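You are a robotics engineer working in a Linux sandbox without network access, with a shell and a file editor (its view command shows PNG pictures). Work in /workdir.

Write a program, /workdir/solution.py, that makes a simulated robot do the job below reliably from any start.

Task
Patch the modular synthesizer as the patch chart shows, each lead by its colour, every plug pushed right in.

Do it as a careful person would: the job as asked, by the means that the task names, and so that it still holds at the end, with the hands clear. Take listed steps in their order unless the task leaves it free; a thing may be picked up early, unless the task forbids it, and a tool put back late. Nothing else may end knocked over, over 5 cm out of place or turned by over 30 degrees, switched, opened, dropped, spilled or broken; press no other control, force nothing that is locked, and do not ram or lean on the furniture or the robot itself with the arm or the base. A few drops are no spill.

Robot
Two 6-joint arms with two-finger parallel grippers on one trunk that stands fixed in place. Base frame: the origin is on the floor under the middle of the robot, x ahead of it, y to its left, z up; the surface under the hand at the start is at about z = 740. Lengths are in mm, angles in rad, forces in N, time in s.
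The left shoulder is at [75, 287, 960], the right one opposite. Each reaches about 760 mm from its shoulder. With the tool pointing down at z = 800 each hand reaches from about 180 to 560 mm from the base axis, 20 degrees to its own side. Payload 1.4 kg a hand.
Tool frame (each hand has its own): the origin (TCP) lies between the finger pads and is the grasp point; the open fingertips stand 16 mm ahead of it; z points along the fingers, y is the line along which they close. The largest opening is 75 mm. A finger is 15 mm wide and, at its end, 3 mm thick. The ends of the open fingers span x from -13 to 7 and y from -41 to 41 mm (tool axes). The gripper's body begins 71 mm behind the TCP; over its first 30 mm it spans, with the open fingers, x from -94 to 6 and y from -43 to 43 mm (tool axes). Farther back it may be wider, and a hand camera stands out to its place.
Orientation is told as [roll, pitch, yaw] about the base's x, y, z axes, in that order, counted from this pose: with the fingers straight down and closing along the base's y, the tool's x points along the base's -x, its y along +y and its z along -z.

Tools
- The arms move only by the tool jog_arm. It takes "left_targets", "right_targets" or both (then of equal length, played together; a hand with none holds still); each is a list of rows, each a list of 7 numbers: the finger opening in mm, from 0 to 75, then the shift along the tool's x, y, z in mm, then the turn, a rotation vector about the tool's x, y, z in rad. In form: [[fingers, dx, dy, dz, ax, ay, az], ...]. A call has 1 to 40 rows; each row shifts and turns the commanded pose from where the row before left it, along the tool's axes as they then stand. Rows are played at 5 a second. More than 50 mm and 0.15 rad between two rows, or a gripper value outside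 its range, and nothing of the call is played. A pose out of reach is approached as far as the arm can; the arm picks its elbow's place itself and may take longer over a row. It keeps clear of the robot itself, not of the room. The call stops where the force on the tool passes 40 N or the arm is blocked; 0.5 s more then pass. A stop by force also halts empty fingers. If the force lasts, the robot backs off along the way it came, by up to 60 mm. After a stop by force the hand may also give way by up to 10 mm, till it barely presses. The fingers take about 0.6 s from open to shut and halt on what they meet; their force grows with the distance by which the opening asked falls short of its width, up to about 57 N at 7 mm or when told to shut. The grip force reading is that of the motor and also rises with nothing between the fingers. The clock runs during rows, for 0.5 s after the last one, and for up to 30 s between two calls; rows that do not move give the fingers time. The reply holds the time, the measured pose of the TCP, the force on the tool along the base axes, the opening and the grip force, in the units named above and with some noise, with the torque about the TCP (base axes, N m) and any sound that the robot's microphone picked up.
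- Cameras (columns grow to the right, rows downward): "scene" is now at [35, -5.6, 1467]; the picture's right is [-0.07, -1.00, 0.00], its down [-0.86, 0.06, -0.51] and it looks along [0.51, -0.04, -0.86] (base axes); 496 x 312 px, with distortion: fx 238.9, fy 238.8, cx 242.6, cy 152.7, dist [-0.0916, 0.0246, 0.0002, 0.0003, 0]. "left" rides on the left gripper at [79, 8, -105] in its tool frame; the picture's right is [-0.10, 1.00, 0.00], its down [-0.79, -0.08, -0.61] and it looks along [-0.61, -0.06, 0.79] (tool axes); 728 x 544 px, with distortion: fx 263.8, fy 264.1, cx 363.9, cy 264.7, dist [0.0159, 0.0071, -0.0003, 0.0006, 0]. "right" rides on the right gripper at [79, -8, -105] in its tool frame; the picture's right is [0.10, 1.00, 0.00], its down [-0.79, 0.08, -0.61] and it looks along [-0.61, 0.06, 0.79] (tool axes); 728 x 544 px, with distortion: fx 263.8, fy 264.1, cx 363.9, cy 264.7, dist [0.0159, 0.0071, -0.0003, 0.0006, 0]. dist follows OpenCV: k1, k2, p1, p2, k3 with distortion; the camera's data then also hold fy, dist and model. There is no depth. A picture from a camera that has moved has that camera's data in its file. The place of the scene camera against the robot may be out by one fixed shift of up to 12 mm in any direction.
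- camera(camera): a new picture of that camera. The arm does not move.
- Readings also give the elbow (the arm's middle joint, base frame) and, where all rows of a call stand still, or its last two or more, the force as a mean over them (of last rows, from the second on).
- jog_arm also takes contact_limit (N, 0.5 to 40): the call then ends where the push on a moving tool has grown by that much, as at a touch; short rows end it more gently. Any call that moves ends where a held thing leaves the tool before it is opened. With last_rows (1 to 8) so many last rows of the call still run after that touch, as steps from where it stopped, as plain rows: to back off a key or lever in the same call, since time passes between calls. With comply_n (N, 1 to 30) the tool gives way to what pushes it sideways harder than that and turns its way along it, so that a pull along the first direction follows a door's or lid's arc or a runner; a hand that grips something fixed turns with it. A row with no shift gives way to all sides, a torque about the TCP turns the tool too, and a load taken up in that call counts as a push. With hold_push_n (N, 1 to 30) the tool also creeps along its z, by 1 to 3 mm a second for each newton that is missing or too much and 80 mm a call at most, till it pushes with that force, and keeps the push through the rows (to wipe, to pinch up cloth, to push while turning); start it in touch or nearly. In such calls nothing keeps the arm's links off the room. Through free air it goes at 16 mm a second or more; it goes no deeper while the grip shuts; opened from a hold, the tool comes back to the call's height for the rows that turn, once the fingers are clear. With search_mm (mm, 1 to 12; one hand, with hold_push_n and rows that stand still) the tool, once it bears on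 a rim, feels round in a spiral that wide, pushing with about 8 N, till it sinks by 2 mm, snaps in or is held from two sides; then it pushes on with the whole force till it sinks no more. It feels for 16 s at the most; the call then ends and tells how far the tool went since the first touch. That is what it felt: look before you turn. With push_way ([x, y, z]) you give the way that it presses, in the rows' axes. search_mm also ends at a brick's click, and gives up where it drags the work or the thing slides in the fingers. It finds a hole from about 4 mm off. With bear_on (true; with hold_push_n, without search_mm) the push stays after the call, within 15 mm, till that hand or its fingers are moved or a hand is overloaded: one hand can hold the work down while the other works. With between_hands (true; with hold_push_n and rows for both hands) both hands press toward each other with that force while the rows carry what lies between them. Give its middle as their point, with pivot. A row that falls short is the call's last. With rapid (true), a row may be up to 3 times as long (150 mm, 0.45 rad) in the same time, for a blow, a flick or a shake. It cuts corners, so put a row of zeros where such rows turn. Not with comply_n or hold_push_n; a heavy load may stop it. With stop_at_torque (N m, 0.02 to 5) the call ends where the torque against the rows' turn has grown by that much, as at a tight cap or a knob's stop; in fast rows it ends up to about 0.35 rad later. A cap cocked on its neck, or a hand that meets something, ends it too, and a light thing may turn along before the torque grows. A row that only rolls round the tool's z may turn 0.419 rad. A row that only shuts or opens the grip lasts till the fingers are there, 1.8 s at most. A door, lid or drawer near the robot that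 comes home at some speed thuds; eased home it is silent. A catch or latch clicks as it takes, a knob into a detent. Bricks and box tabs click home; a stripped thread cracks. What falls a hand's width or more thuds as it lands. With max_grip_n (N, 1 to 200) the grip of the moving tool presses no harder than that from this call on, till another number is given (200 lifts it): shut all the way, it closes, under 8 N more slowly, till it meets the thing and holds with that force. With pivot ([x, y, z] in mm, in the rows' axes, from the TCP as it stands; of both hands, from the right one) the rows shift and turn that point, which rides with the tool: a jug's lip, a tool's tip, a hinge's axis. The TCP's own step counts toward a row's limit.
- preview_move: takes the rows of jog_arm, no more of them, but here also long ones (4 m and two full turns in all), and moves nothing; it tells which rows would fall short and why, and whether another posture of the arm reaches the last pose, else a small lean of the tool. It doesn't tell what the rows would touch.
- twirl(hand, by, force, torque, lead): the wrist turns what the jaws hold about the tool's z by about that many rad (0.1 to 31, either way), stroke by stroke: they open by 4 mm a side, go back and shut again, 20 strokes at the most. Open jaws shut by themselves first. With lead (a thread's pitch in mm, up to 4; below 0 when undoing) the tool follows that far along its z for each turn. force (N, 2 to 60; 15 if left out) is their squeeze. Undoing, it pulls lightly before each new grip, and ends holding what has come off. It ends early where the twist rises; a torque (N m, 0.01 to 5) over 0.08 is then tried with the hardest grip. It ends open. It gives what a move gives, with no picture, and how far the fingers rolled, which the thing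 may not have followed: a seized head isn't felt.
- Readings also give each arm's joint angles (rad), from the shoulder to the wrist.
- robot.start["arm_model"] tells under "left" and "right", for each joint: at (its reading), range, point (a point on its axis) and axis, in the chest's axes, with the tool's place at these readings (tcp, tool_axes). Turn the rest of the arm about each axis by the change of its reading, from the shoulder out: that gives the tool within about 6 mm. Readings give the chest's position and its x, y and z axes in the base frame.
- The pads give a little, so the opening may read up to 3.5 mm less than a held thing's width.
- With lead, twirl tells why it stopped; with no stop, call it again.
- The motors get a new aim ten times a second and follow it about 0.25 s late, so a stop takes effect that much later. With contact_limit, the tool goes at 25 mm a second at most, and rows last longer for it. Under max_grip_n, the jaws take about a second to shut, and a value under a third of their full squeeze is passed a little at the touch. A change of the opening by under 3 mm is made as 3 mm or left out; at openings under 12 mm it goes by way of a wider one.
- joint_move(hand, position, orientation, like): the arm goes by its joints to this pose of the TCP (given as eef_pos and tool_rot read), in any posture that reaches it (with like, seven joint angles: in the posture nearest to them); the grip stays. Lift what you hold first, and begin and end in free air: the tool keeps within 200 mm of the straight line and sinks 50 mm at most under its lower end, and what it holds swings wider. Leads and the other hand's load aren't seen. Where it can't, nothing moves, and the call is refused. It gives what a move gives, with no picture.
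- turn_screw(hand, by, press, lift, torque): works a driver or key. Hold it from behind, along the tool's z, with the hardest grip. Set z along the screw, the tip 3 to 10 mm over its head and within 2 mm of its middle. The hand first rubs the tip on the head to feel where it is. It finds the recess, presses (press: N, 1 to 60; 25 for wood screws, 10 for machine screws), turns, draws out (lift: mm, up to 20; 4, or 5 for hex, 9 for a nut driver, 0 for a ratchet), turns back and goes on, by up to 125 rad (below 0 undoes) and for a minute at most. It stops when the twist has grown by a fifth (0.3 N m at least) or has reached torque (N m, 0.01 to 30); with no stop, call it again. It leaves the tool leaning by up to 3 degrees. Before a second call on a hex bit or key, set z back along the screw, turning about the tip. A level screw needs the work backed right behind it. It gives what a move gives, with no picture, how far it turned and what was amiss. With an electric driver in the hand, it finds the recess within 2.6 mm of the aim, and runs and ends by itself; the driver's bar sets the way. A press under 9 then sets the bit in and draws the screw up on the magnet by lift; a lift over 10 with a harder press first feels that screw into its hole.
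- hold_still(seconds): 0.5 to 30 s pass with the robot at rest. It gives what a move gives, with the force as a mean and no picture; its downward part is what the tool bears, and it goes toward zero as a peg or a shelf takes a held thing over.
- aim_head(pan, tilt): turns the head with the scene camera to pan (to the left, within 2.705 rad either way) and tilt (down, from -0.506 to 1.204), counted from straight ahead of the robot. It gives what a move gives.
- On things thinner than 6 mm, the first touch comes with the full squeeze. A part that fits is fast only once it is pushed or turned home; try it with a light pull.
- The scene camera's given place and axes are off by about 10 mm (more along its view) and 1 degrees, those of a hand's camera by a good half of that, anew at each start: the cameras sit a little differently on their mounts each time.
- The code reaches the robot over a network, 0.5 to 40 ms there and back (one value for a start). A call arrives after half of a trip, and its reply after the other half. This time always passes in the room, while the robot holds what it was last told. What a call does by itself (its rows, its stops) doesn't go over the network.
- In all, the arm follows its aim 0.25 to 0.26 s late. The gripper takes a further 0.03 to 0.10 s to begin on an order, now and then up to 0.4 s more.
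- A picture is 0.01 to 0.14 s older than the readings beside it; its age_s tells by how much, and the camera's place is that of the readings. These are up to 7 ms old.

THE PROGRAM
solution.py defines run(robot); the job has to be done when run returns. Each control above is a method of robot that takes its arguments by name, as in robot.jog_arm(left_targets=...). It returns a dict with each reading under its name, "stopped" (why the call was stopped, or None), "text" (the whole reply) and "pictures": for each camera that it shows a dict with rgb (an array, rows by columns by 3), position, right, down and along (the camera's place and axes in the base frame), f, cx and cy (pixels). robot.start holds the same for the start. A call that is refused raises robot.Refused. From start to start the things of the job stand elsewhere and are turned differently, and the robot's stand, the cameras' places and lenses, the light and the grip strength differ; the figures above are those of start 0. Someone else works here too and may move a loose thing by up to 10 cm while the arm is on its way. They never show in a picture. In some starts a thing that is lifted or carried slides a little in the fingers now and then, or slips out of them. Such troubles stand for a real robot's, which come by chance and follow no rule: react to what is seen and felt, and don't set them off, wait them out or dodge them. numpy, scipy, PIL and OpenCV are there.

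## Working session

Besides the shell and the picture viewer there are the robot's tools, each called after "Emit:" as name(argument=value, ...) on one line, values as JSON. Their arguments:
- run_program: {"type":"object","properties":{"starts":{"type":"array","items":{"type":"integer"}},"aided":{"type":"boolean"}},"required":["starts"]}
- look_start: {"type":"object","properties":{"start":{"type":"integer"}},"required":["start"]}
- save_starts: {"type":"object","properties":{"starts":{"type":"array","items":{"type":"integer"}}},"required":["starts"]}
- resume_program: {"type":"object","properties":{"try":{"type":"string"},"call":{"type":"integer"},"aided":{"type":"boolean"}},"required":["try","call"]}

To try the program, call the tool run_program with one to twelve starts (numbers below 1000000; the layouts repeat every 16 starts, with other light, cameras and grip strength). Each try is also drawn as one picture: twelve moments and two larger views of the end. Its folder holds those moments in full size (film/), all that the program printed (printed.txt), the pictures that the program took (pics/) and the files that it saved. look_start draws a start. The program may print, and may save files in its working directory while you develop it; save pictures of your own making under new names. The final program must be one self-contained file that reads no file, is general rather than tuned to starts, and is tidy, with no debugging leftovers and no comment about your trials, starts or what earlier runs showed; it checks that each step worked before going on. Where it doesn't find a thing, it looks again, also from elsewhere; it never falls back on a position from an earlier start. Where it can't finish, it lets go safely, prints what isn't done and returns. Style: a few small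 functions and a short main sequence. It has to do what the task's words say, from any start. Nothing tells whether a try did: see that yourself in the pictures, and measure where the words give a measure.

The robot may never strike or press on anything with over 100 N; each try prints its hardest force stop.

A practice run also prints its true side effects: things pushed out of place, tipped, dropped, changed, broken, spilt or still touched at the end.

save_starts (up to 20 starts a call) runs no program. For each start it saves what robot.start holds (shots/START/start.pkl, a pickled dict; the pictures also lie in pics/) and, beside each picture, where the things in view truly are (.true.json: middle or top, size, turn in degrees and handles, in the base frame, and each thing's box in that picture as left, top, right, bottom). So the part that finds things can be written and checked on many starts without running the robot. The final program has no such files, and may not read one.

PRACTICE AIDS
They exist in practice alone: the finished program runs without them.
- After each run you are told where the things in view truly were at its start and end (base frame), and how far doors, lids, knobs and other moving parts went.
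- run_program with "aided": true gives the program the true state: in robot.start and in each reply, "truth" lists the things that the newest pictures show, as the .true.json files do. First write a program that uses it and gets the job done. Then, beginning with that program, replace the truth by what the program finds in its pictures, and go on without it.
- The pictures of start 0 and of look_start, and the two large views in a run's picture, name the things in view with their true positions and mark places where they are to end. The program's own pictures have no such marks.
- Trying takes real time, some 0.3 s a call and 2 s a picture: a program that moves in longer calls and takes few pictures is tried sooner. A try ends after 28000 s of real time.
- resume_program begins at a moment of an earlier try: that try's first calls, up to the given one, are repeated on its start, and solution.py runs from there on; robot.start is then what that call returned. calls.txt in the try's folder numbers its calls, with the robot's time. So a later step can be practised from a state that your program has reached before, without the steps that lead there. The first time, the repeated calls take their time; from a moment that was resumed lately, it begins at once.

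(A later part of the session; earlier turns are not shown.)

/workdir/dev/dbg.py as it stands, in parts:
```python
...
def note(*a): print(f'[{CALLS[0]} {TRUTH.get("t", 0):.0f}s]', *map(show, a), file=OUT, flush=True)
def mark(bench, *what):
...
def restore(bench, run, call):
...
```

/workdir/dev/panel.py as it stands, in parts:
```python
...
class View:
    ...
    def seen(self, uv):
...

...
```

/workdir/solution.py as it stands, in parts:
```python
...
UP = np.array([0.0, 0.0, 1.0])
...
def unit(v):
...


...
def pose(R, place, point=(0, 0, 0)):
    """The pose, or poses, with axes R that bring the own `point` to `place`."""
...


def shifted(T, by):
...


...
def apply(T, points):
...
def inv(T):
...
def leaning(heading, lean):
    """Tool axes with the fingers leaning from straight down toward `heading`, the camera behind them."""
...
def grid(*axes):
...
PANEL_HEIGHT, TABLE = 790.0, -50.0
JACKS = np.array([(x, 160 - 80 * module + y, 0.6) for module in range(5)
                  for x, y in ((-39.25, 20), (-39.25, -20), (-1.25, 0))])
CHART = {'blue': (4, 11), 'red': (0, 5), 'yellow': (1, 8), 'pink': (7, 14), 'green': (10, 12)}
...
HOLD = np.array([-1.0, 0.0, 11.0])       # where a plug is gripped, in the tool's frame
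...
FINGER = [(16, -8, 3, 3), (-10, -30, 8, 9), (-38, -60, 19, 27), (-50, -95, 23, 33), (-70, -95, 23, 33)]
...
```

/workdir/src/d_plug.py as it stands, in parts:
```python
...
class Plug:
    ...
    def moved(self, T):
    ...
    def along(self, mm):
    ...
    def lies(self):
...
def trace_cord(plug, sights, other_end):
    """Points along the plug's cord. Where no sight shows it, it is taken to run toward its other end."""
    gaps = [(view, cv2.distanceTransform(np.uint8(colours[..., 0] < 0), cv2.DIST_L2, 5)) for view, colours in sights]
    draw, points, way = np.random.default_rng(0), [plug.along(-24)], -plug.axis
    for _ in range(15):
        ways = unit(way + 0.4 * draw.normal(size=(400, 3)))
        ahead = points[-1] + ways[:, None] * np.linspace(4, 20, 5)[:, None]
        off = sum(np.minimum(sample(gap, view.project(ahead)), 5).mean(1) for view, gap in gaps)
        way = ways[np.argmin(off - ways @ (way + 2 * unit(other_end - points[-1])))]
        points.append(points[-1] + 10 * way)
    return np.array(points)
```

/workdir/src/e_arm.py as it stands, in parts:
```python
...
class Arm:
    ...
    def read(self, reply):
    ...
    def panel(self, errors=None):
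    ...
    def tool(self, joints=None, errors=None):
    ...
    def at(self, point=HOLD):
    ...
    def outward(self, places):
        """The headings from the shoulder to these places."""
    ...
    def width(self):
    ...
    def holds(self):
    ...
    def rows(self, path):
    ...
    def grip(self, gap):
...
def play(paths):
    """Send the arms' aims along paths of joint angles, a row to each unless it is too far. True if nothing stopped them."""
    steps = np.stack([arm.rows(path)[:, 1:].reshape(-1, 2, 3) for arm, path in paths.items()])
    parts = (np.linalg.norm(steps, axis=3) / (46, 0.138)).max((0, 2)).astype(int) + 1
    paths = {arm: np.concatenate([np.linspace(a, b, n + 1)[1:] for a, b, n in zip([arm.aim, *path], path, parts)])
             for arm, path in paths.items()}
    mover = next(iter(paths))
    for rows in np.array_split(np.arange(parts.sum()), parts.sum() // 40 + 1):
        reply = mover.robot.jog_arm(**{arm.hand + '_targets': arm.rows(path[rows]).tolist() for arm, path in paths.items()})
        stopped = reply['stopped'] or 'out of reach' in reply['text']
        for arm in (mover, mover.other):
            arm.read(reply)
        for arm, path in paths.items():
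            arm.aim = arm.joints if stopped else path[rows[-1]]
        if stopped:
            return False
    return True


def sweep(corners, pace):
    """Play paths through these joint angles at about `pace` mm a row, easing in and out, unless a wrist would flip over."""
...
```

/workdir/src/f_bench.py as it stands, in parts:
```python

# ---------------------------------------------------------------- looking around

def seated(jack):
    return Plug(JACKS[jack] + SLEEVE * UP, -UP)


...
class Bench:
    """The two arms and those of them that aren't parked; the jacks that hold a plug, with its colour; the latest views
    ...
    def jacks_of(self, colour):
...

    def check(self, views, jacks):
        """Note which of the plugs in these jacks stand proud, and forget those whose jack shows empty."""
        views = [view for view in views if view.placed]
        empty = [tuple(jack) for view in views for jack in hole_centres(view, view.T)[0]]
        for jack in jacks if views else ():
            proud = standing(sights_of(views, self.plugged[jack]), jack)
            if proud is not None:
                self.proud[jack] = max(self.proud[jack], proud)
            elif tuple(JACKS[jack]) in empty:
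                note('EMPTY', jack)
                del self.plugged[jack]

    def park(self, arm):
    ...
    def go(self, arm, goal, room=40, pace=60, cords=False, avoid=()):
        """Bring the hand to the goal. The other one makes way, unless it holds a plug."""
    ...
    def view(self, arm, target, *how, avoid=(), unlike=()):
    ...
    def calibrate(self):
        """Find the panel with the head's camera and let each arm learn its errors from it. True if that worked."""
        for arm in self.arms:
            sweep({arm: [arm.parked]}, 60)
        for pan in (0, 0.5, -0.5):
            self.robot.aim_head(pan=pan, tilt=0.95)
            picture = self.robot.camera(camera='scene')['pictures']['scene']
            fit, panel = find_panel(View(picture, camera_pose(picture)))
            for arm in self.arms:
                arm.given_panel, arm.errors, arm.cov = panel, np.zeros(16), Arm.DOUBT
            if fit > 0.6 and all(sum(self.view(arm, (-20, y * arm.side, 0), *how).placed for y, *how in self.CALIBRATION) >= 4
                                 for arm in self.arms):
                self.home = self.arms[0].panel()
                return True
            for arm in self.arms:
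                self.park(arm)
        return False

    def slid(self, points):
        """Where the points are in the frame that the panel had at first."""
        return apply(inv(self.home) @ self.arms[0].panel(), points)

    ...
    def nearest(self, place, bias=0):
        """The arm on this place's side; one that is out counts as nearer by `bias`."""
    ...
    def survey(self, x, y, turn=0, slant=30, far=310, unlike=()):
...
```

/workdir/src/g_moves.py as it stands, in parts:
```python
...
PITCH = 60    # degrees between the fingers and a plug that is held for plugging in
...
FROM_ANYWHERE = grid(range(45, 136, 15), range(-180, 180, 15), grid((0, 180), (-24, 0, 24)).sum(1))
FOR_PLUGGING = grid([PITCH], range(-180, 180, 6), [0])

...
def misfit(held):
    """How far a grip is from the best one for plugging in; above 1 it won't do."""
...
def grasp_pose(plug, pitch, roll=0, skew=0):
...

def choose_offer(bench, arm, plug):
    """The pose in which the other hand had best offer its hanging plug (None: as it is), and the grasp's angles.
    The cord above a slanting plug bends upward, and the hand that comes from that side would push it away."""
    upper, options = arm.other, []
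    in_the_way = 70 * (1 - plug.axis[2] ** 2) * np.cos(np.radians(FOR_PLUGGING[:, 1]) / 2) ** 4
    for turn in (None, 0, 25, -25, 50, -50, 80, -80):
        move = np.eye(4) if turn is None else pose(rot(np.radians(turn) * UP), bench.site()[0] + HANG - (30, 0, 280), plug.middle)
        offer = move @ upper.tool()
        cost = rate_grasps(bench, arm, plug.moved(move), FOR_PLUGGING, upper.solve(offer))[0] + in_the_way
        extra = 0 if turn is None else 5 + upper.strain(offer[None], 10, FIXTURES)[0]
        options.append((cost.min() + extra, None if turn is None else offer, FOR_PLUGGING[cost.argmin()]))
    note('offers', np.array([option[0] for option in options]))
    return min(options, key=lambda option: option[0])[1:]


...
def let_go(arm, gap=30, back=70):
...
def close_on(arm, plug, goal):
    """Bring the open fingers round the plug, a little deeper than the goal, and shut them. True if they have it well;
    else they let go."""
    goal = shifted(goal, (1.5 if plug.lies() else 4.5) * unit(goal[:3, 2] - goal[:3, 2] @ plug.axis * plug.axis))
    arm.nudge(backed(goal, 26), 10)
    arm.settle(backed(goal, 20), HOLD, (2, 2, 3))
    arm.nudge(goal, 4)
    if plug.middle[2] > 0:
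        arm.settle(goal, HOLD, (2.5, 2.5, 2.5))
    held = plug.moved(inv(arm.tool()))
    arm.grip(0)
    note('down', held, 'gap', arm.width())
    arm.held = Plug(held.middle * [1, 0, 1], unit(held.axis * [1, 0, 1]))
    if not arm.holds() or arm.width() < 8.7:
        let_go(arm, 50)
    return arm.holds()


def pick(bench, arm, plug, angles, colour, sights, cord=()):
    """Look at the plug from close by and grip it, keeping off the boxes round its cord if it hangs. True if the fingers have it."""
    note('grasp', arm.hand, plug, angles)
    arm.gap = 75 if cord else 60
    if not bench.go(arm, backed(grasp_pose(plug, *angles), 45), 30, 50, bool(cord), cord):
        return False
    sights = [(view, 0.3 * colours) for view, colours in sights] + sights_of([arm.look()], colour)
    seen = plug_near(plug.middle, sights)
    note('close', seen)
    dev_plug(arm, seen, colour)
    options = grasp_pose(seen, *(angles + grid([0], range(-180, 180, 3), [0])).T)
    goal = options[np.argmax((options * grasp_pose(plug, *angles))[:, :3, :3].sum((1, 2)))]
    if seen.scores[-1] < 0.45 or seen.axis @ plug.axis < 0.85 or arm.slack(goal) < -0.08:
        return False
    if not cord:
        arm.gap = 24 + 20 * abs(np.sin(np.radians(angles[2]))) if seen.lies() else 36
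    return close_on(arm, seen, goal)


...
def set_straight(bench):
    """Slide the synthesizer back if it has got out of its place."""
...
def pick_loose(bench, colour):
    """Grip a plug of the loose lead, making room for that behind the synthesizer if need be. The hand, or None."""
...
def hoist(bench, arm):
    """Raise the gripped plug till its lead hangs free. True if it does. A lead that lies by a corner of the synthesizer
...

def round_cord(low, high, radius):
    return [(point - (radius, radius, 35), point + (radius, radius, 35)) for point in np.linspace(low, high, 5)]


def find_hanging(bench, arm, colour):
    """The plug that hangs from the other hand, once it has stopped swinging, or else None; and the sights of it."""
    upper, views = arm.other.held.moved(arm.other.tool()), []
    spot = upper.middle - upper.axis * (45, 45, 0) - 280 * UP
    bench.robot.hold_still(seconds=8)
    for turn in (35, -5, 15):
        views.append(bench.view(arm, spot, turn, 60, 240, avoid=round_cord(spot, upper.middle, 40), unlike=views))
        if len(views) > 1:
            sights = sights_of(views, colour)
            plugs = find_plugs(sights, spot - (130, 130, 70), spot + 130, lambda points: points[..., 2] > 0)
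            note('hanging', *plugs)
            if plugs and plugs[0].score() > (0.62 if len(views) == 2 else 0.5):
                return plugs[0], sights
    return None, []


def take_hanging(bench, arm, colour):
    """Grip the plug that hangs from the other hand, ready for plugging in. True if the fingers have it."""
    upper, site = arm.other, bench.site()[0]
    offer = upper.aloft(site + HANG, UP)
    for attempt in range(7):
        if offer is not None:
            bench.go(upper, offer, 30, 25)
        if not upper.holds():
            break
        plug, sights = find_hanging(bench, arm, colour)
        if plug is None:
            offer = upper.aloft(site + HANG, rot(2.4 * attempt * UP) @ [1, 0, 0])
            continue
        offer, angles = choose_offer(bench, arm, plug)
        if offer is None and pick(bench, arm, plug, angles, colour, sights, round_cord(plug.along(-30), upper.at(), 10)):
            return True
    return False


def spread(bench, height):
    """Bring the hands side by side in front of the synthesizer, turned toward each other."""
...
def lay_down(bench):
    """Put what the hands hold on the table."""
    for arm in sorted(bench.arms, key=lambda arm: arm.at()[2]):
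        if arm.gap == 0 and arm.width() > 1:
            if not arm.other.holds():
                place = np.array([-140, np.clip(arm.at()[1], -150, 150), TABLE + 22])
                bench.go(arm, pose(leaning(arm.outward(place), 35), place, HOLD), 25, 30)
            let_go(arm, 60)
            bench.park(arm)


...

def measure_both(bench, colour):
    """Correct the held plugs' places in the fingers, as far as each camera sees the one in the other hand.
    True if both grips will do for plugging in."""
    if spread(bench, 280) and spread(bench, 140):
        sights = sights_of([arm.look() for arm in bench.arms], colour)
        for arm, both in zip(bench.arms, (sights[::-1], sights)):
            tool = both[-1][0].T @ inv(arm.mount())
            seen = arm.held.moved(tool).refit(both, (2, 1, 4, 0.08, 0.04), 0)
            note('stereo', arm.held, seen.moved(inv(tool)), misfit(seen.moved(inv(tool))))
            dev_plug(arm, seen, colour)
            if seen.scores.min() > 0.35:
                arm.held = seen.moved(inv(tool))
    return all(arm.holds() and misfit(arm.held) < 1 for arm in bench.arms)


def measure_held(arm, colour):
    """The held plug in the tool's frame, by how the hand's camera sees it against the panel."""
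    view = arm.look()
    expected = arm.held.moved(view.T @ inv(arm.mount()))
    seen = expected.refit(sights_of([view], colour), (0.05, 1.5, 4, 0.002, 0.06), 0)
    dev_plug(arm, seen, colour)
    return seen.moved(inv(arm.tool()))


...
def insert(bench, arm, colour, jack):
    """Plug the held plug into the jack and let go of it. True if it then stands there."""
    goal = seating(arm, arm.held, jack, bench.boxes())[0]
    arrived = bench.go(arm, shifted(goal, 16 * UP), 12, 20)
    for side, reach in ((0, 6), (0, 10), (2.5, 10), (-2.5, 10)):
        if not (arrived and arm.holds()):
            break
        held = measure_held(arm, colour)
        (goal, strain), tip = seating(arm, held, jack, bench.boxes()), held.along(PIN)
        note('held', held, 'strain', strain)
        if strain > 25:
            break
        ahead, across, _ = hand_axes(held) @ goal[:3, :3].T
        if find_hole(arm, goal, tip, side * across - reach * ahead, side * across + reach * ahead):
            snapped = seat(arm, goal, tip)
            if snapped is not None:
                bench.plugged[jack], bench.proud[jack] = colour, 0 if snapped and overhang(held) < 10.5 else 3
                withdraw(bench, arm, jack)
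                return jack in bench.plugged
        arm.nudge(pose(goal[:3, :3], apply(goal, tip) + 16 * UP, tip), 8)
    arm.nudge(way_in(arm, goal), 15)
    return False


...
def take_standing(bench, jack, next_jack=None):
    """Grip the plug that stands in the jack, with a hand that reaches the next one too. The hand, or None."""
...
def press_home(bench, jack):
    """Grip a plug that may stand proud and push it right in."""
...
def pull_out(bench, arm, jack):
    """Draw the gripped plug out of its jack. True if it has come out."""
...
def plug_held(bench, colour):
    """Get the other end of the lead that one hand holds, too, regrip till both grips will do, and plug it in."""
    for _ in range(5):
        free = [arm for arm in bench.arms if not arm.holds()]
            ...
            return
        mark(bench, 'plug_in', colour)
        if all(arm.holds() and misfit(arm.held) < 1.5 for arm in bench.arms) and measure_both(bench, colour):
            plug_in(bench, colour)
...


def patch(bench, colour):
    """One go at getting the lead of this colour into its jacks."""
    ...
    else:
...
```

View /workdir/v/a.png

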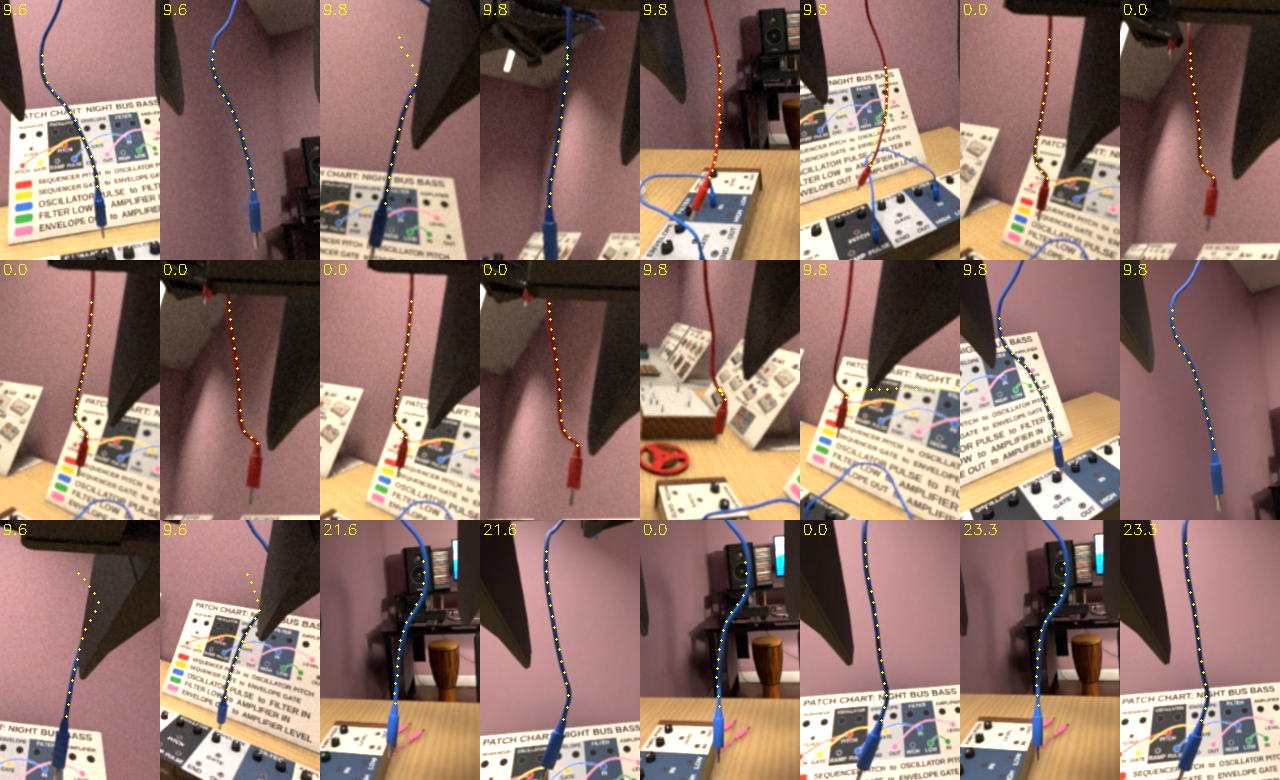

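```bash
cd /workdir && python - <<'E'
def sub(p,pairs):
    s=open(p).read()
    for a,b in pairs:
        assert a in s,(p,a); s=s.replace(a,b)
    open(p,'w').write(s)
def cut(p,a,b,new=''):
    s=open(p).read(); i=s.index(a); j=s.index(b,i) if b else len(s); open(p,'w').write(s[:i]+new+s[j:])
open('/workdir/dev/ed.py','w').write('''def sub(p,pairs):
    p='/workdir/src/'+p; s=open(p).read()
    for a,b in pairs:
        assert s.count(a)==1,(p,s.count(a),a); s=s.replace(a,b)
    open(p,'w').write(s)
def cut(p,a,b,new=''):
    p='/workdir/src/'+p; s=open(p).read(); i=s.index(a); j=s.index(b,i) if b else len(s); open(p,'w').write(s[:i]+new+s[j:])
''')
exec(open('/workdir/dev/ed.py').read())
sub('d_plug.py',[("ways @ (way + 2 * unit(other_end - points[-1]))","ways @ (way + 3.5 * unit(other_end - points[-1]))")])
sub('g_moves.py',[("FOR_PLUGGING = grid([PITCH], range(-180, 180, 6), [0])","FOR_PLUGGING = grid([PITCH, PITCH + 6], range(-180, 180, 6), [0])")])
cut('g_moves.py','def choose_offer','    for turn in (None, 0','''def cord_room(poses, cord):
    """How far a hanging cord stays from the backs of the fingers at these poses."""
    x, y, z = np.moveaxis(apply(inv(poses), cord), -1, 0)
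    depths, backs = np.array(FINGER)[::-1, :2].T
    return np.maximum(np.interp(z, depths, backs) - x, np.abs(y) - 48).min(-1)


def choose_offer(bench, arm, plug, cord):
    """The pose in which the other hand had best offer its hanging plug (None: as it is), and the grasp's angles."""
    upper, options = arm.other, []
    in_the_way = np.maximum(16 - cord_room(grasp_pose(plug, *FOR_PLUGGING.T), cord[4:]), 0) ** 2 / 12 + 2 * (FOR_PLUGGING[:, 0] > PITCH)
''')
sub('g_moves.py',[("""    note('offers', np.array([option[0] for option in options]))
""","""    note('offers', np.array([option[0] for option in options]), cord_room(grasp_pose(plug, *min(options, key=lambda o: o[0])[2]), cord[4:]))
"""),
("""    held = plug.moved(inv(arm.tool()))
    arm.grip(0)
""","""    held = plug.moved(inv(arm.tool()))
    if arm.grip(18) and arm.width() < 21:
        arm.grip(0)
"""),
("        let_go(arm, 50)\n","        let_go(arm, 32)\n"),
("""    if not cord:
        arm.gap = 24 + 20 * abs(np.sin(np.radians(angles[2]))) if seen.lies() else 36
""","""    arm.gap = 24 + 20 * abs(np.sin(np.radians(angles[2]))) if seen.lies() else 31
"""),
("    arm.gap = 75 if cord else 60\n","    arm.gap = 60\n"),
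("""def round_cord(low, high, radius):
    return [(point - (radius, radius, 35), point + (radius, radius, 35)) for point in np.linspace(low, high, 5)]
""","""def around(points, half):
    return [(point - half, point + half) for point in points]
"""),
("avoid=round_cord(spot, upper.middle, 40)","avoid=around(np.linspace(spot, upper.middle, 5), 40)"),
("""        offer, angles = choose_offer(bench, arm, plug)
        if offer is None and pick(bench, arm, plug, angles, colour, sights, round_cord(plug.along(-30), upper.at(), 10)):
""","""        cord = trace_cord(plug, sights, upper.at())
        offer, angles = choose_offer(bench, arm, plug, cord)
        if offer is None and pick(bench, arm, plug, angles, colour, sights, around([*cord[::2], *np.linspace(cord[-1], upper.at(), 6)], 10)):
"""),
("""                place = np.array([-140, np.clip(arm.at()[1], -150, 150), TABLE + 22])
                bench.go(arm, pose(leaning(arm.outward(place), 35), place, HOLD), 25, 30)
            let_go(arm, 60)
""","""                place = np.array([-150, np.clip(arm.at()[1], -150, 150), TABLE + 28])
                bench.go(arm, pose(leaning(arm.outward(place), 15), place, HOLD), 25, 30)
            let_go(arm, 24, 100)
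"""),
('"""Put what the hands hold on the table."""','"""Put what the hands hold on the table, with the fingers pointing down so that no loop of cord stays on them."""'),
("arrived = bench.go(arm, shifted(goal, 16 * UP), 12, 20)","arrived = bench.go(arm, shifted(goal, 20 * UP), 12, 20)"),
("apply(goal, tip) + 16 * UP, tip), 8)","apply(goal, tip) + 20 * UP, tip), 8)"),
("if all(arm.holds() and misfit(arm.held) < 1.5 for arm in bench.arms) and measure_both(bench, colour):","if all(arm.holds() and misfit(arm.held) < 1 for arm in bench.arms) and spread(bench, 280) and spread(bench, 160):"),
])
cut('g_moves.py','def measure_both','def measure_held')
cut('g_moves.py','def patch(',None,'''def plug_lead(bench, colour):
    """Take the lead from the table, or out of the one jack that it is in, and plug in both of its ends."""
    jacks = bench.jacks_of(colour)
    arm = take_standing(bench, jacks[0]) if jacks else pick_loose(bench, colour)
    if arm and (not jacks or pull_out(bench, arm, jacks[0])) and hoist(bench, arm):
        mark(bench, 'held', colour)
        plug_held(bench, colour)


def move_plug(bench, colour, spare, jack):
    arm = take_standing(bench, spare, jack)
    if arm and pull_out(bench, arm, spare):
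        insert(bench, arm, colour, jack)


# ---------------------------------------------------------------- the job

def patch(bench, colour):
    """One go at getting the lead of this colour right into its jacks."""
    mark(bench, 'patch', colour)
    has, needs = set(bench.jacks_of(colour)), set(CHART[colour])
    if (needs - has) & set(bench.plugged) or not bench.finds_panel():
        return
    if len(has) < 2:
        plug_lead(bench, colour)
    elif has != needs:
        move_plug(bench, colour, *has - needs, *needs - has)
    lay_down(bench)
    for jack in needs & set(bench.jacks_of(colour)):
        if bench.proud[jack] > PROUD:
            press_home(bench, jack)
    set_straight(bench)


def inspect(bench):
    """Look at each plug in the panel from two sides."""
    mark(bench, 'inspect')
    for y in (120, 0, -120) if bench.finds_panel() else ():
        arm, views = bench.nearest((-20, y, 0), 100), []
        for turn in (0, 45):
            views.append(bench.view(arm, (-20, y, 10), turn, 60, 220, unlike=views))
        bench.check(views, [jack for jack in bench.plugged if abs(JACKS[jack][1] - y) <= 60])


def run(robot):
    bench = Bench(robot)
    for _ in range(4):
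        for colour in CHART:
            for _ in range(3):
                if not bench.done(colour):
                    patch(bench, colour)
        inspect(bench)
        if all(map(bench.done, CHART)) or bench.home is None:
            break
    for arm in bench.arms:
        bench.park(arm)
    mark(bench, 'end', bench.plugged)
    for colour in CHART:
        print(f'The {colour} lead is', 'plugged in.' if bench.done(colour) else 'NOT plugged in as the chart shows.')
''')
sub('f_bench.py',[("""    def check(self, views, jacks):""",'''    def done(self, colour):
        return all(self.plugged.get(jack) == colour and self.proud[jack] <= PROUD for jack in CHART[colour])

    def check(self, views, jacks):'''),
("                self.home = self.arms[0].panel()\n","                self.home = self.arms[0].panel() if self.home is None else self.home\n"),
("""    def slid(self, points):""",'''    def finds_panel(self):
        """True if the panel shows where it is expected, or else is found anew."""
        return self.home is not None and self.survey(-90, 0).placed or self.calibrate()

    def slid(self, points):'''),
("""        for arm in self.arms:
            sweep({arm: [arm.parked]}, 60)
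        for pan in (0, 0.5, -0.5):
""","""        for pan in (0, 0.5, -0.5):
            for arm in self.arms:
                self.park(arm)
                sweep({arm: [arm.parked]}, 60)
"""),
("""            for arm in self.arms:
                self.park(arm)
        return False
""","        return False\n"),
("# ---------------------------------------------------------------- looking around\n","# ---------------------------------------------------------------- looking around\n\nPROUD = 2    # a plug that seems to stand higher than this is pushed again\n\n"),
])
sub('e_arm.py',[("""        reply = mover.robot.jog_arm(**{arm.hand + '_targets': arm.rows(path[rows]).tolist() for arm, path in paths.items()})
""","""        try:
            reply = mover.robot.jog_arm(**{arm.hand + '_targets': arm.rows(path[rows]).tolist() for arm, path in paths.items()})
        except mover.robot.Refused as why:
            note('REFUSED', why)
            return False
""")])
E
cat > dev/x2.py <<'E'

_job = run
def run(robot):
    job = open('/workdir/dev/job.txt').read().split()
    if job == ['all']: return _job(robot)
    bench = Bench(robot)
    if job[0] != 'new':
        what = restore(bench, job[0], int(job[1]))
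        if what[0] in ('plug_in', 'held'):
            plug_held(bench, what[1]); lay_down(bench)
    for colour in job[2:] or [*CHART, 'inspect']:
        if colour == 'inspect': inspect(bench); continue
        if colour == 'stop': break
        for _ in range(3):
            if not bench.done(colour):
                patch(bench, colour)
    mark(bench, 'end', bench.plugged)
    for arm in bench.arms:
        bench.park(arm)
E
echo "new 0" > dev/job.txt; dev/build.sh dev/x2.py dev/dbg.py; python -m pyflakes solution.py 2>/dev/null | head; python dev/m37.py | awk '{print $1,$2,$(NF-11),$(NF-10),$(NF-9),$(NF-8),$(NF-7),$(NF-6),$(NF-5)}' | sed -n 7,20p; cat dev/s.py
```

```text
2 red 0.] gap 9.8 min d 7.0 at
2 red 0.] gap 0.0 min d -12.0 at
2 red 0.] gap 0.0 min d -9.0 at
2 red 0.] gap 0.0 min d -3.0 at
2 red 0.] gap 9.8 min d -18.0 at
4 blue 0.] gap 9.8 min d 11.0 at
4 blue 0.] gap 9.6 min d 11.0 at
4 blue 0.] gap 21.6 min d -19.0 at
4 blue 0.] gap 0.0 min d -16.0 at
4 blue 0.] gap 23.3 min d -19.0 at
4 blue 0.] gap 6.1 min d -21.0 at
4 blue 0.] gap 0.0 min d -20.0 at
4 blue 0.] gap 9.2 min d -17.0 at
4 blue 0.] gap 9.5 min d 6.0 at
# compact story of runs: s.py 032 [starts]
import sys,re,glob
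for d in ([f'/workdir/runs/{sys.argv[1]}_start{s}' for s in sys.argv[2:]] or sorted(glob.glob(f'/workdir/runs/{sys.argv[1]}_start*'))):
    print(d.split('/')[-1],end=''); last=None
    for l in open(d+'/notes.txt'):
        m=re.match(r'\[(\d+) (\d+)s\] *(.*)',l)
        if not m: continue
        c,t,x=m.groups(); o=''
        sc=lambda: '/'.join(re.findall(r'\[([^\[\]]*)\]\)',x)[0].split()[-2:]) if 'P(' in x else '-'
        if x.startswith('===== patch'): o=f'\n {c} {x.split()[2]}:'
        elif x.startswith('===== end'): o=f'\n {c} end {t}s '+str(len(re.findall(':',x)))
        elif x.startswith('====='): o=f'<{c}{"I" if "plug_in" in x else "H" if "held" in x else "II"}>'
        elif x.startswith('found') and 'P(' not in x: o='f-'
        elif x.startswith('again') and 'P(' not in x: o='a-'
        elif x.startswith('hanging'): o='h'+sc()
        elif x.startswith('offers'): v=[float(t) for t in re.sub(r'[\[\]]',' ',x).split()[1:]]; o='o%.0f'%v[0]+('>%.0f'%min(v) if min(v)<v[0] else '')
        elif x.startswith('stereo'): o='m'+sc()+(':'+x.split()[-1] if float(x.split()[-1])>.8 else '')
        elif x.startswith('strain') and float(x.split()[1])>5: o='s%.0f'%float(x.split()[1])
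        elif x.startswith('grasp'): a=[float(v) for v in x[x.rindex('[')+1:-1].split()]; o=x.split()[1][0].upper()+('' if a[0]==60 and a[2]==0 else '(%d,%d,%d)'%tuple(a))
        elif x.startswith('close'): o='c'+sc().split('/')[-1]
        elif x.startswith('down'): o='g'+x.split()[-1]
        elif x.startswith('STOP'): o='STOP:'+('arm' if 'other arm' in x else 'body' if 'body' in x else 'force' if 'force' in x else 'blocked' if 'blocked' in x else 'left' if 'left the tool' in x else 'joint' if 'joint' in x else 'reach')+f'@{c}'
        elif 'heard' in x: o='!'+x.split('heard: ')[1][:-2]
        elif x.startswith('release'): o='swap'+x.split()[1]
        elif x.startswith('trail'): o='t%d'%x.count('[')
        elif x.startswith('push'): o='p'+x.split(']')[0].split()[-1]
        elif x.startswith('standing'): o='st'+x.split(']')[0].split()[-1]+'/'+x.split('[')[-1].strip(']').replace('0.','.')
        elif x.startswith('held') and float(x.split()[-1])>5: o='hs%.0f'%float(x.split()[-1])
        elif x.startswith('slid'): o='slid'+x[5:].replace(' ',',').replace(',,',',')
        elif x.startswith(('FLIP','EMPTY','pull','NOTE')): o=x.split()[0] if x[0]!='N' else x[5:]
        elif 'SLID' in x: o='SLID'
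        if o: print(' '+o,end='')
    print()
```

```bash
cd /workdir && python - <<'E'
p='dev/s.py'; s=open(p).read()
s=s.replace("""        elif x.startswith('====='): o=""","""        elif x.startswith('===== inspect'): o=f'\\n {c} inspect'
        elif x.startswith('====='): o=""")
s=s.replace("""split()[1:]]; o='o%.0f'%v[0]+('>%.0f'%min(v) if min(v)<v[0] else '')""","""split()[1:]]; d=v.pop(); o='o%.0f'%v[0]+('>%.0f'%min(v) if min(v)<v[0] else '')+('d%.0f'%d if d<10 else '')""")
s=s.replace("""('' if a[0]==60 and a[2]==0 else""","""('' if a[0]==60 and a[2]==0 else '+' if a[0]==66 else""")
s=s.replace("'FLIP','EMPTY'","'FLIP','REFUSED','EMPTY'").replace("""o='!'+x.split('heard: ')[1][:-2]""","""o='!'+x.split('heard: ')[1][:-2].replace('snap','')""")
s=s.replace("""o='st'+x.split(']')[0].split()[-1]+'/'+x.split('[')[-1].strip(']').replace('0.','.')""","""z=float(x.split(']')[0].split()[-1]); q=max(map(float,x.split('[')[-1].strip(']').split())); o='st' if abs(z)<1.2 and q>.55 else f'st{x.split()[1]}:{z}/{q}'""")
s=s.replace("""o='p'+x.split(']')[0].split()[-1]""","""o='p%.0f'%-float(x.split(']')[0].split()[-1])""").replace("o='swap'+x.split()[1]","o='sw'").replace("o='g'+x.split()[-1]","o='g' if 9<float(x.split()[-1])<10 else 'G'+x.split()[-1]")
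open(p,'w').write(s)
E
```

```text
(no output)
```

Emit:
run_program(starts=[0,1,3,4,6,7,8,13], aided=true)

```text
start 0: the program ran to its end; ended at 1557 s after 534 calls; force stops 0; side effects: none; picture: runs/036_start0/film.png
truly, at the start (base frame, mm): red patch lead middle [386.0, -170.0, 743.0]; red plug middle [430.0, -256.0, 745.0], turned -166.0 degrees; red plug middle [389.0, -267.0, 745.0], turned -166.0 degrees; yellow patch lead middle [354.0, 64.0, 745.0]; yellow plug middle [288.0, 134.0, 746.0], turned 31.0 degrees; yellow plug middle [325.0, 157.0, 745.0], turned 30.0 degrees; blue patch lead middle [688.0, 13.0, 743.0]; blue plug middle [700.0, -84.0, 745.0], turned 175.0 degrees; blue plug middle [658.0, -80.0, 745.0], turned 175.0 degrees; green patch lead middle [353.0, 40.0, 744.0]; green plug middle [379.0, 137.0, 746.0], turned -26.0 degrees; green plug middle [409.0, 115.0, 746.0], turned -23.0 degrees; pink patch lead middle [312.0, 35.0, 745.0]; pink plug middle [326.0, -61.0, 746.0], turned 179.0 degrees; pink plug middle [293.0, -59.0, 745.0], turned -178.0 degrees; modular synthesizer middle [536.0, -40.0, 770.0], turned -91.0 degrees
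truly, at the end (base frame, mm): red patch lead middle [507.0, 71.0, 822.0]; red plug middle [498.0, 145.0, 801.0], turned 90.0 degrees; red plug middle [522.0, 41.0, 801.0], turned -8.0 degrees; yellow patch lead middle [487.0, 26.0, 826.0]; yellow plug middle [493.0, 106.0, 801.0], turned 59.0 degrees; yellow plug middle [511.0, -38.0, 801.0], turned 94.0 degrees; blue patch lead middle [506.0, -55.0, 830.0]; blue plug middle [482.0, 27.0, 801.0], turned 64.0 degrees; blue plug middle [500.0, -118.0, 801.0], turned -4.0 degrees; green patch lead middle [488.0, -115.0, 838.0]; green plug middle [460.0, -132.0, 801.0], turned -164.0 degrees; green plug middle [454.0, -171.0, 801.0], turned 61.0 degrees; pink patch lead middle [489.0, -123.0, 884.0]; pink plug middle [471.0, -53.0, 801.0], turned 38.0 degrees; pink plug middle [489.0, -197.0, 801.0], turned 149.0 degrees; speed knob middle [308.0, 515.0, 748.0], turned -40.0 degrees
real s 1546 cpu 101

start 1: the program ran to its end; ended at 2498 s after 786 calls; force stops 1, the hardest at 42 N; side effects: none; picture: runs/036_start1/film.png
truly, at the start (base frame, mm): red patch lead middle [388.0, -167.0, 743.0]; red plug middle [406.0, -262.0, 745.0], turned 178.0 degrees; red plug middle [364.0, -261.0, 745.0], turned 178.0 degrees; yellow patch lead middle [347.0, -24.0, 743.0]; yellow plug middle [348.0, 73.0, 745.0], turned -14.0 degrees; yellow plug middle [389.0, 63.0, 745.0], turned -14.0 degrees; blue patch lead middle [624.0, -79.0, 743.0]; blue plug middle [678.0, -160.0, 745.0], turned -158.0 degrees; blue plug middle [639.0, -175.0, 745.0], turned -158.0 degrees; green patch lead middle [443.0, 138.0, 765.0]; green plug middle [487.0, 208.0, 745.0], turned -32.0 degrees; green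 plug middle [522.0, 185.0, 745.0], turned -32.0 degrees; pink patch lead middle [288.0, -70.0, 743.0]; pink plug middle [312.0, -164.0, 745.0], turned -177.0 degrees; pink plug middle [270.0, -165.0, 745.0], turned -178.0 degrees; speed knob middle [308.0, 465.0, 748.0], turned -40.0 degrees
truly, at the end (base frame, mm): red patch lead middle [478.0, 32.0, 815.0]; red plug middle [520.0, -14.0, 801.0], turned 131.0 degrees; yellow patch lead middle [498.0, -14.0, 819.0]; yellow plug middle [519.0, -94.0, 801.0], turned 14.0 degrees; blue patch lead middle [537.0, -102.0, 850.0]; blue plug middle [482.0, -34.0, 801.0], turned 116.0 degrees; blue plug middle [519.0, -174.0, 801.0], turned -7.0 degrees; green patch lead middle [502.0, -170.0, 834.0]; green plug middle [481.0, -193.0, 801.0], turned -159.0 degrees; green plug middle [480.0, -233.0, 801.0], turned -2.0 degrees; pink patch lead middle [540.0, -175.0, 868.0]; pink plug middle [518.0, -254.0, 801.0], turned 92.0 degrees; pink plug middle [481.0, -114.0, 801.0], turned 88.0 degrees; speed knob middle [308.0, 465.0, 748.0], turned -40.0 degrees; roller cap middle [310.0, 400.0, 746.0], turned -90.0 degrees; head cover middle [370.0, 510.0, 752.0], turned -96.0 degrees
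real s 2305 cpu 142

start 3: the program ran to its end; ended at 3629 s after 974 calls; force stops 0; side effects: none; picture: runs/036_start3/film.png
truly, at the start (base frame, mm): red patch lead middle [471.0, -162.0, 743.0]; red plug middle [468.0, -257.0, 746.0], turned 167.0 degrees; red plug middle [434.0, -250.0, 745.0], turned 171.0 degrees; yellow patch lead middle [260.0, 160.0, 742.0]; yellow plug middle [288.0, 253.0, 745.0], turned -29.0 degrees; yellow plug middle [325.0, 232.0, 745.0], turned -29.0 degrees; blue patch lead middle [513.0, -146.0, 743.0]; blue plug middle [560.0, -230.0, 745.0], turned -163.0 degrees; blue plug middle [523.0, -242.0, 745.0], turned -164.0 degrees; green patch lead middle [419.0, 107.0, 743.0]; green plug middle [373.0, 192.0, 745.0], turned 16.0 degrees; green plug middle [413.0, 204.0, 745.0], turned 16.0 degrees; pink patch lead middle [331.0, -151.0, 743.0]; pink plug middle [329.0, -248.0, 745.0], turned 167.0 degrees; pink plug middle [288.0, -238.0, 745.0], turned 167.0 degrees; modular synthesizer middle [525.0, 36.0, 771.0], turned -88.0 degrees
truly, at the end (base frame, mm): red patch lead middle [543.0, 192.0, 857.0]; red plug middle [514.0, 120.0, 801.0], turned 112.0 degrees; red plug middle [479.0, 221.0, 801.0], turned 115.0 degrees; yellow patch lead middle [513.0, 109.0, 884.0]; yellow plug middle [512.0, 40.0, 801.0], turned 80.0 degrees; yellow plug middle [478.0, 181.0, 801.0], turned 77.0 degrees; blue patch lead middle [364.0, 16.0, 749.0]; blue plug middle [411.0, -65.0, 748.0], turned -103.0 degrees; blue plug middle [272.0, -50.0, 746.0], turned -70.0 degrees; green patch lead middle [463.0, -61.0, 814.0]; green plug middle [472.0, -59.0, 801.0], turned 103.0 degrees; green plug middle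 [470.0, -99.0, 801.0], turned 90.0 degrees; pink patch lead middle [531.0, -38.0, 867.0]; pink plug middle [508.0, -120.0, 801.0], turned 118.0 degrees; pink plug middle [473.0, 21.0, 801.0], turned 105.0 degrees; speed knob middle [308.0, 515.0, 748.0], turned -40.0 degrees
real s 2889 cpu 192

start 4: the program ran to its end; ended at 1288 s after 423 calls; force stops 0; side effects: none; picture: runs/036_start4/film.png
truly, at the start (base frame, mm): red patch lead middle [412.0, 19.0, 743.0]; red plug middle [405.0, -77.0, 745.0], turned 163.0 degrees; red plug middle [365.0, -65.0, 745.0], turned 164.0 degrees; yellow patch lead middle [339.0, 203.0, 743.0]; yellow plug middle [352.0, 299.0, 745.0], turned -20.0 degrees; yellow plug middle [391.0, 284.0, 745.0], turned -20.0 degrees; blue patch lead middle [698.0, -86.0, 743.0]; blue plug middle [683.0, -184.0, 745.0], turned 155.0 degrees; green patch lead middle [376.0, 103.0, 743.0]; green plug middle [381.0, 200.0, 745.0], turned -15.0 degrees; green plug middle [421.0, 189.0, 745.0], turned -15.0 degrees; pink patch lead middle [505.0, -181.0, 743.0]; pink plug middle [469.0, -271.0, 745.0], turned 146.0 degrees; pink plug middle [434.0, -248.0, 745.0], turned 146.0 degrees; roller cap middle [310.0, 346.0, 746.0], turned -90.0 degrees; modular synthesizer middle [539.0, 2.0, 770.0], turned -90.0 degrees
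truly, at the end (base frame, mm): red patch lead middle [562.0, 143.0, 869.0]; red plug middle [538.0, 82.0, 801.0], turned 83.0 degrees; red plug middle [499.0, 181.0, 801.0], turned 82.0 degrees; yellow patch lead middle [543.0, 74.0, 882.0]; yellow plug middle [540.0, 2.0, 801.0], turned 78.0 degrees; yellow plug middle [499.0, 141.0, 801.0], turned 83.0 degrees; blue patch lead middle [543.0, -3.0, 884.0]; blue plug middle [541.0, -78.0, 801.0], turned 61.0 degrees; blue plug middle [501.0, 61.0, 801.0], turned 79.0 degrees; green patch lead middle [480.0, -132.0, 819.0]; green plug middle [503.0, -99.0, 801.0], turned 55.0 degrees; green plug middle [504.0, -139.0, 801.0], turned 85.0 degrees; pink patch lead middle [535.0, -91.0, 826.0]; pink plug middle [502.0, -19.0, 801.0], turned 67.0 degrees; pink plug middle [542.0, -158.0, 801.0], turned 60.0 degrees; speed knob middle [308.0, 515.0, 748.0], turned -40.0 degrees
real s 1221 cpu 102

start 6: the program ran to its end; ended at 2177 s after 676 calls; force stops 1, the hardest at 40 N; side effects: none; picture: runs/036_start6/film.png
truly, at the start (base frame, mm): red patch lead middle [500.0, -140.0, 743.0]; red plug middle [518.0, -236.0, 745.0], turned 177.0 degrees; red plug middle [476.0, -233.0, 745.0], turned 179.0 degrees; yellow patch lead middle [283.0, 240.0, 743.0]; yellow plug middle [295.0, 336.0, 745.0], turned -20.0 degrees; yellow plug middle [335.0, 322.0, 745.0], turned -20.0 degrees; blue patch lead middle [655.0, 76.0, 743.0]; blue plug middle [688.0, -16.0, 745.0], turned -172.0 degrees; blue plug middle [647.0, -21.0, 745.0], turned -172.0 degrees; green patch lead middle [437.0, 99.0, 743.0]; green plug middle [381.0, 179.0, 745.0], turned 22.0 degrees; green plug middle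 [420.0, 195.0, 745.0], turned 22.0 degrees; pink patch lead middle [390.0, -81.0, 743.0]; pink plug middle [365.0, -175.0, 745.0], turned 153.0 degrees; pink plug middle [327.0, -155.0, 745.0], turned 153.0 degrees; roller cap middle [310.0, 396.0, 746.0], turned -90.0 degrees
truly, at the end (base frame, mm): red patch lead middle [534.0, 247.0, 828.0]; red plug middle [514.0, 171.0, 801.0], turned -179.0 degrees; red plug middle [479.0, 272.0, 801.0], turned 21.0 degrees; yellow patch lead middle [487.0, 153.0, 863.0]; yellow plug middle [478.0, 232.0, 801.0], turned 78.0 degrees; yellow plug middle [511.0, 91.0, 801.0], turned 129.0 degrees; blue patch lead middle [474.0, 81.0, 827.0]; blue plug middle [475.0, 152.0, 801.0], turned 60.0 degrees; blue plug middle [508.0, 11.0, 801.0], turned 90.0 degrees; green patch lead middle [464.0, 23.0, 844.0]; green plug middle [469.0, -48.0, 801.0], turned -129.0 degrees; green plug middle [470.0, -8.0, 801.0], turned 170.0 degrees; pink patch lead middle [490.0, -10.0, 858.0]; pink plug middle [473.0, 72.0, 801.0], turned 67.0 degrees; pink plug middle [506.0, -69.0, 801.0], turned 123.0 degrees; roller cap middle [310.0, 500.0, 746.0], turned -90.0 degrees
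real s 2001 cpu 162

start 7: the program ran to its end; ended at 1628 s after 559 calls; force stops 1, the hardest at 40 N; side effects: none; picture: runs/036_start7/film.png
truly, at the start (base frame, mm): red patch lead middle [455.0, -196.0, 743.0]; red plug middle [503.0, -280.0, 745.0], turned -163.0 degrees; red plug middle [463.0, -293.0, 745.0], turned -163.0 degrees; yellow patch lead middle [315.0, 93.0, 743.0]; yellow plug middle [287.0, 186.0, 745.0], turned 4.0 degrees; yellow plug middle [329.0, 189.0, 745.0], turned 4.0 degrees; blue patch lead middle [686.0, -91.0, 743.0]; blue plug middle [688.0, -189.0, 745.0], turned 169.0 degrees; green patch lead middle [360.0, -25.0, 743.0]; green plug middle [359.0, 73.0, 745.0], turned -11.0 degrees; green plug middle [400.0, 64.0, 745.0], turned -11.0 degrees; pink patch lead middle [423.0, -162.0, 744.0]; pink plug middle [384.0, -251.0, 746.0], turned 147.0 degrees; pink plug middle [352.0, -228.0, 745.0], turned 144.0 degrees; roller cap middle [310.0, 346.0, 746.0], turned -90.0 degrees; reel nut middle [375.0, 360.0, 748.0], turned -90.0 degrees
truly, at the end (base frame, mm): red patch lead middle [531.0, 166.0, 875.0]; red plug middle [500.0, 203.0, 801.0], turned 68.0 degrees; red plug middle [539.0, 103.0, 801.0], turned 142.0 degrees; yellow patch lead middle [520.0, 85.0, 870.0]; yellow plug middle [500.0, 163.0, 801.0], turned 75.0 degrees; yellow plug middle [541.0, 23.0, 801.0], turned 135.0 degrees; blue patch lead middle [557.0, 12.0, 873.0]; blue plug middle [542.0, -57.0, 801.0], turned 82.0 degrees; blue plug middle [502.0, 83.0, 801.0], turned 60.0 degrees; green patch lead middle [500.0, -80.0, 822.0]; green plug middle [504.0, -77.0, 801.0], turned 174.0 degrees; green plug middle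 [505.0, -117.0, 801.0], turned 115.0 degrees; pink patch lead middle [519.0, -75.0, 864.0]; pink plug middle [503.0, 3.0, 801.0], turned 61.0 degrees; pink plug middle [543.0, -137.0, 801.0], turned 121.0 degrees; speed knob middle [308.0, 515.0, 748.0], turned -40.0 degrees
real s 1590 cpu 114

start 8: the program ran to its end; ended at 1429 s after 484 calls; force stops 0; side effects: none; picture: runs/036_start8/film.png
truly, at the start (base frame, mm): red patch lead middle [402.0, -123.0, 743.0]; red plug middle [424.0, -218.0, 745.0], turned -179.0 degrees; red plug middle [382.0, -218.0, 745.0], turned -179.0 degrees; yellow patch lead middle [276.0, 141.0, 743.0]; yellow plug middle [274.0, 238.0, 745.0], turned -11.0 degrees; yellow plug middle [315.0, 230.0, 745.0], turned -11.0 degrees; blue patch lead middle [665.0, 36.0, 743.0]; blue plug middle [686.0, -59.0, 745.0], turned -180.0 degrees; blue plug middle [644.0, -59.0, 745.0], turned -180.0 degrees; green patch lead middle [294.0, 52.0, 744.0]; green plug middle [270.0, 145.0, 746.0], turned 1.0 degrees; green plug middle [313.0, 149.0, 745.0], turned 1.0 degrees; pink patch lead middle [349.0, -47.0, 743.0]; pink plug middle [351.0, -144.0, 745.0], turned 169.0 degrees; pink plug middle [310.0, -136.0, 745.0], turned 169.0 degrees; roller cap middle [310.0, 346.0, 746.0], turned -90.0 degrees
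truly, at the end (base frame, mm): red patch lead middle [502.0, 91.0, 823.0]; red plug middle [512.0, 152.0, 802.0], turned 95.0 degrees; red plug middle [534.0, 47.0, 801.0], turned 110.0 degrees; yellow patch lead middle [492.0, 37.0, 825.0]; yellow plug middle [506.0, 113.0, 801.0], turned 63.0 degrees; yellow plug middle [521.0, -32.0, 801.0], turned 90.0 degrees; blue patch lead middle [511.0, -48.0, 830.0]; blue plug middle [493.0, 34.0, 801.0], turned 62.0 degrees; blue plug middle [508.0, -111.0, 801.0], turned 1.0 degrees; green patch lead middle [506.0, -138.0, 874.0]; green plug middle [461.0, -164.0, 801.0], turned -98.0 degrees; green plug middle [468.0, -124.0, 801.0], turned -16.0 degrees; pink patch lead middle [528.0, -114.0, 869.0]; pink plug middle [496.0, -190.0, 801.0], turned 98.0 degrees; pink plug middle [480.0, -45.0, 801.0], turned 106.0 degrees; speed knob middle [308.0, 515.0, 748.0], turned -40.0 degrees
real s 1382 cpu 107

start 13: the program ran to its end; ended at 1660 s after 552 calls; force stops 0; side effects: none; picture: runs/036_start13/film.png
truly, at the start (base frame, mm): red patch lead middle [342.0, -51.0, 743.0]; red plug middle [414.0, -117.0, 745.0], turned -145.0 degrees; red plug middle [379.0, -141.0, 745.0], turned -145.0 degrees; yellow patch lead middle [393.0, 199.0, 743.0]; yellow plug middle [351.0, 287.0, 745.0], turned 13.0 degrees; yellow plug middle [392.0, 296.0, 745.0], turned 13.0 degrees; blue patch lead middle [674.0, 16.0, 743.0]; blue plug middle [695.0, -79.0, 745.0], turned -180.0 degrees; blue plug middle [653.0, -79.0, 745.0], turned -180.0 degrees; green patch lead middle [436.0, 23.0, 743.0]; green plug middle [374.0, 98.0, 745.0], turned 27.0 degrees; green plug middle [411.0, 117.0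, 745.0], turned 27.0 degrees; pink patch lead middle [417.0, -200.0, 743.0]; pink plug middle [406.0, -297.0, 745.0], turned 162.0 degrees; pink plug middle [366.0, -283.0, 745.0], turned 162.0 degrees; modular synthesizer middle [525.0, -30.0, 770.0], turned -92.0 degrees
truly, at the end (base frame, mm): red patch lead middle [477.0, 95.0, 811.0]; red plug middle [492.0, 151.0, 801.0], turned 83.0 degrees; red plug middle [527.0, 50.0, 801.0], turned 144.0 degrees; yellow patch lead middle [498.0, 22.0, 835.0]; yellow plug middle [491.0, 112.0, 802.0], turned 73.0 degrees; yellow plug middle [524.0, -30.0, 801.0], turned 115.0 degrees; blue patch lead middle [487.0, -39.0, 824.0]; blue plug middle [487.0, 32.0, 803.0], turned 37.0 degrees; blue plug middle [521.0, -110.0, 801.0], turned 66.0 degrees; green patch lead middle [499.0, -105.0, 824.0]; green plug middle [482.0, -128.0, 801.0], turned 128.0 degrees; green plug middle [481.0, -168.0, 801.0], turned -25.0 degrees; pink patch lead middle [519.0, -124.0, 831.0]; pink plug middle [485.0, -48.0, 801.0], turned 67.0 degrees; pink plug middle [518.0, -190.0, 801.0], turned -28.0 degrees; speed knob middle [308.0, 515.0, 748.0], turned -40.0 degrees
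real s 1611 cpu 107
```

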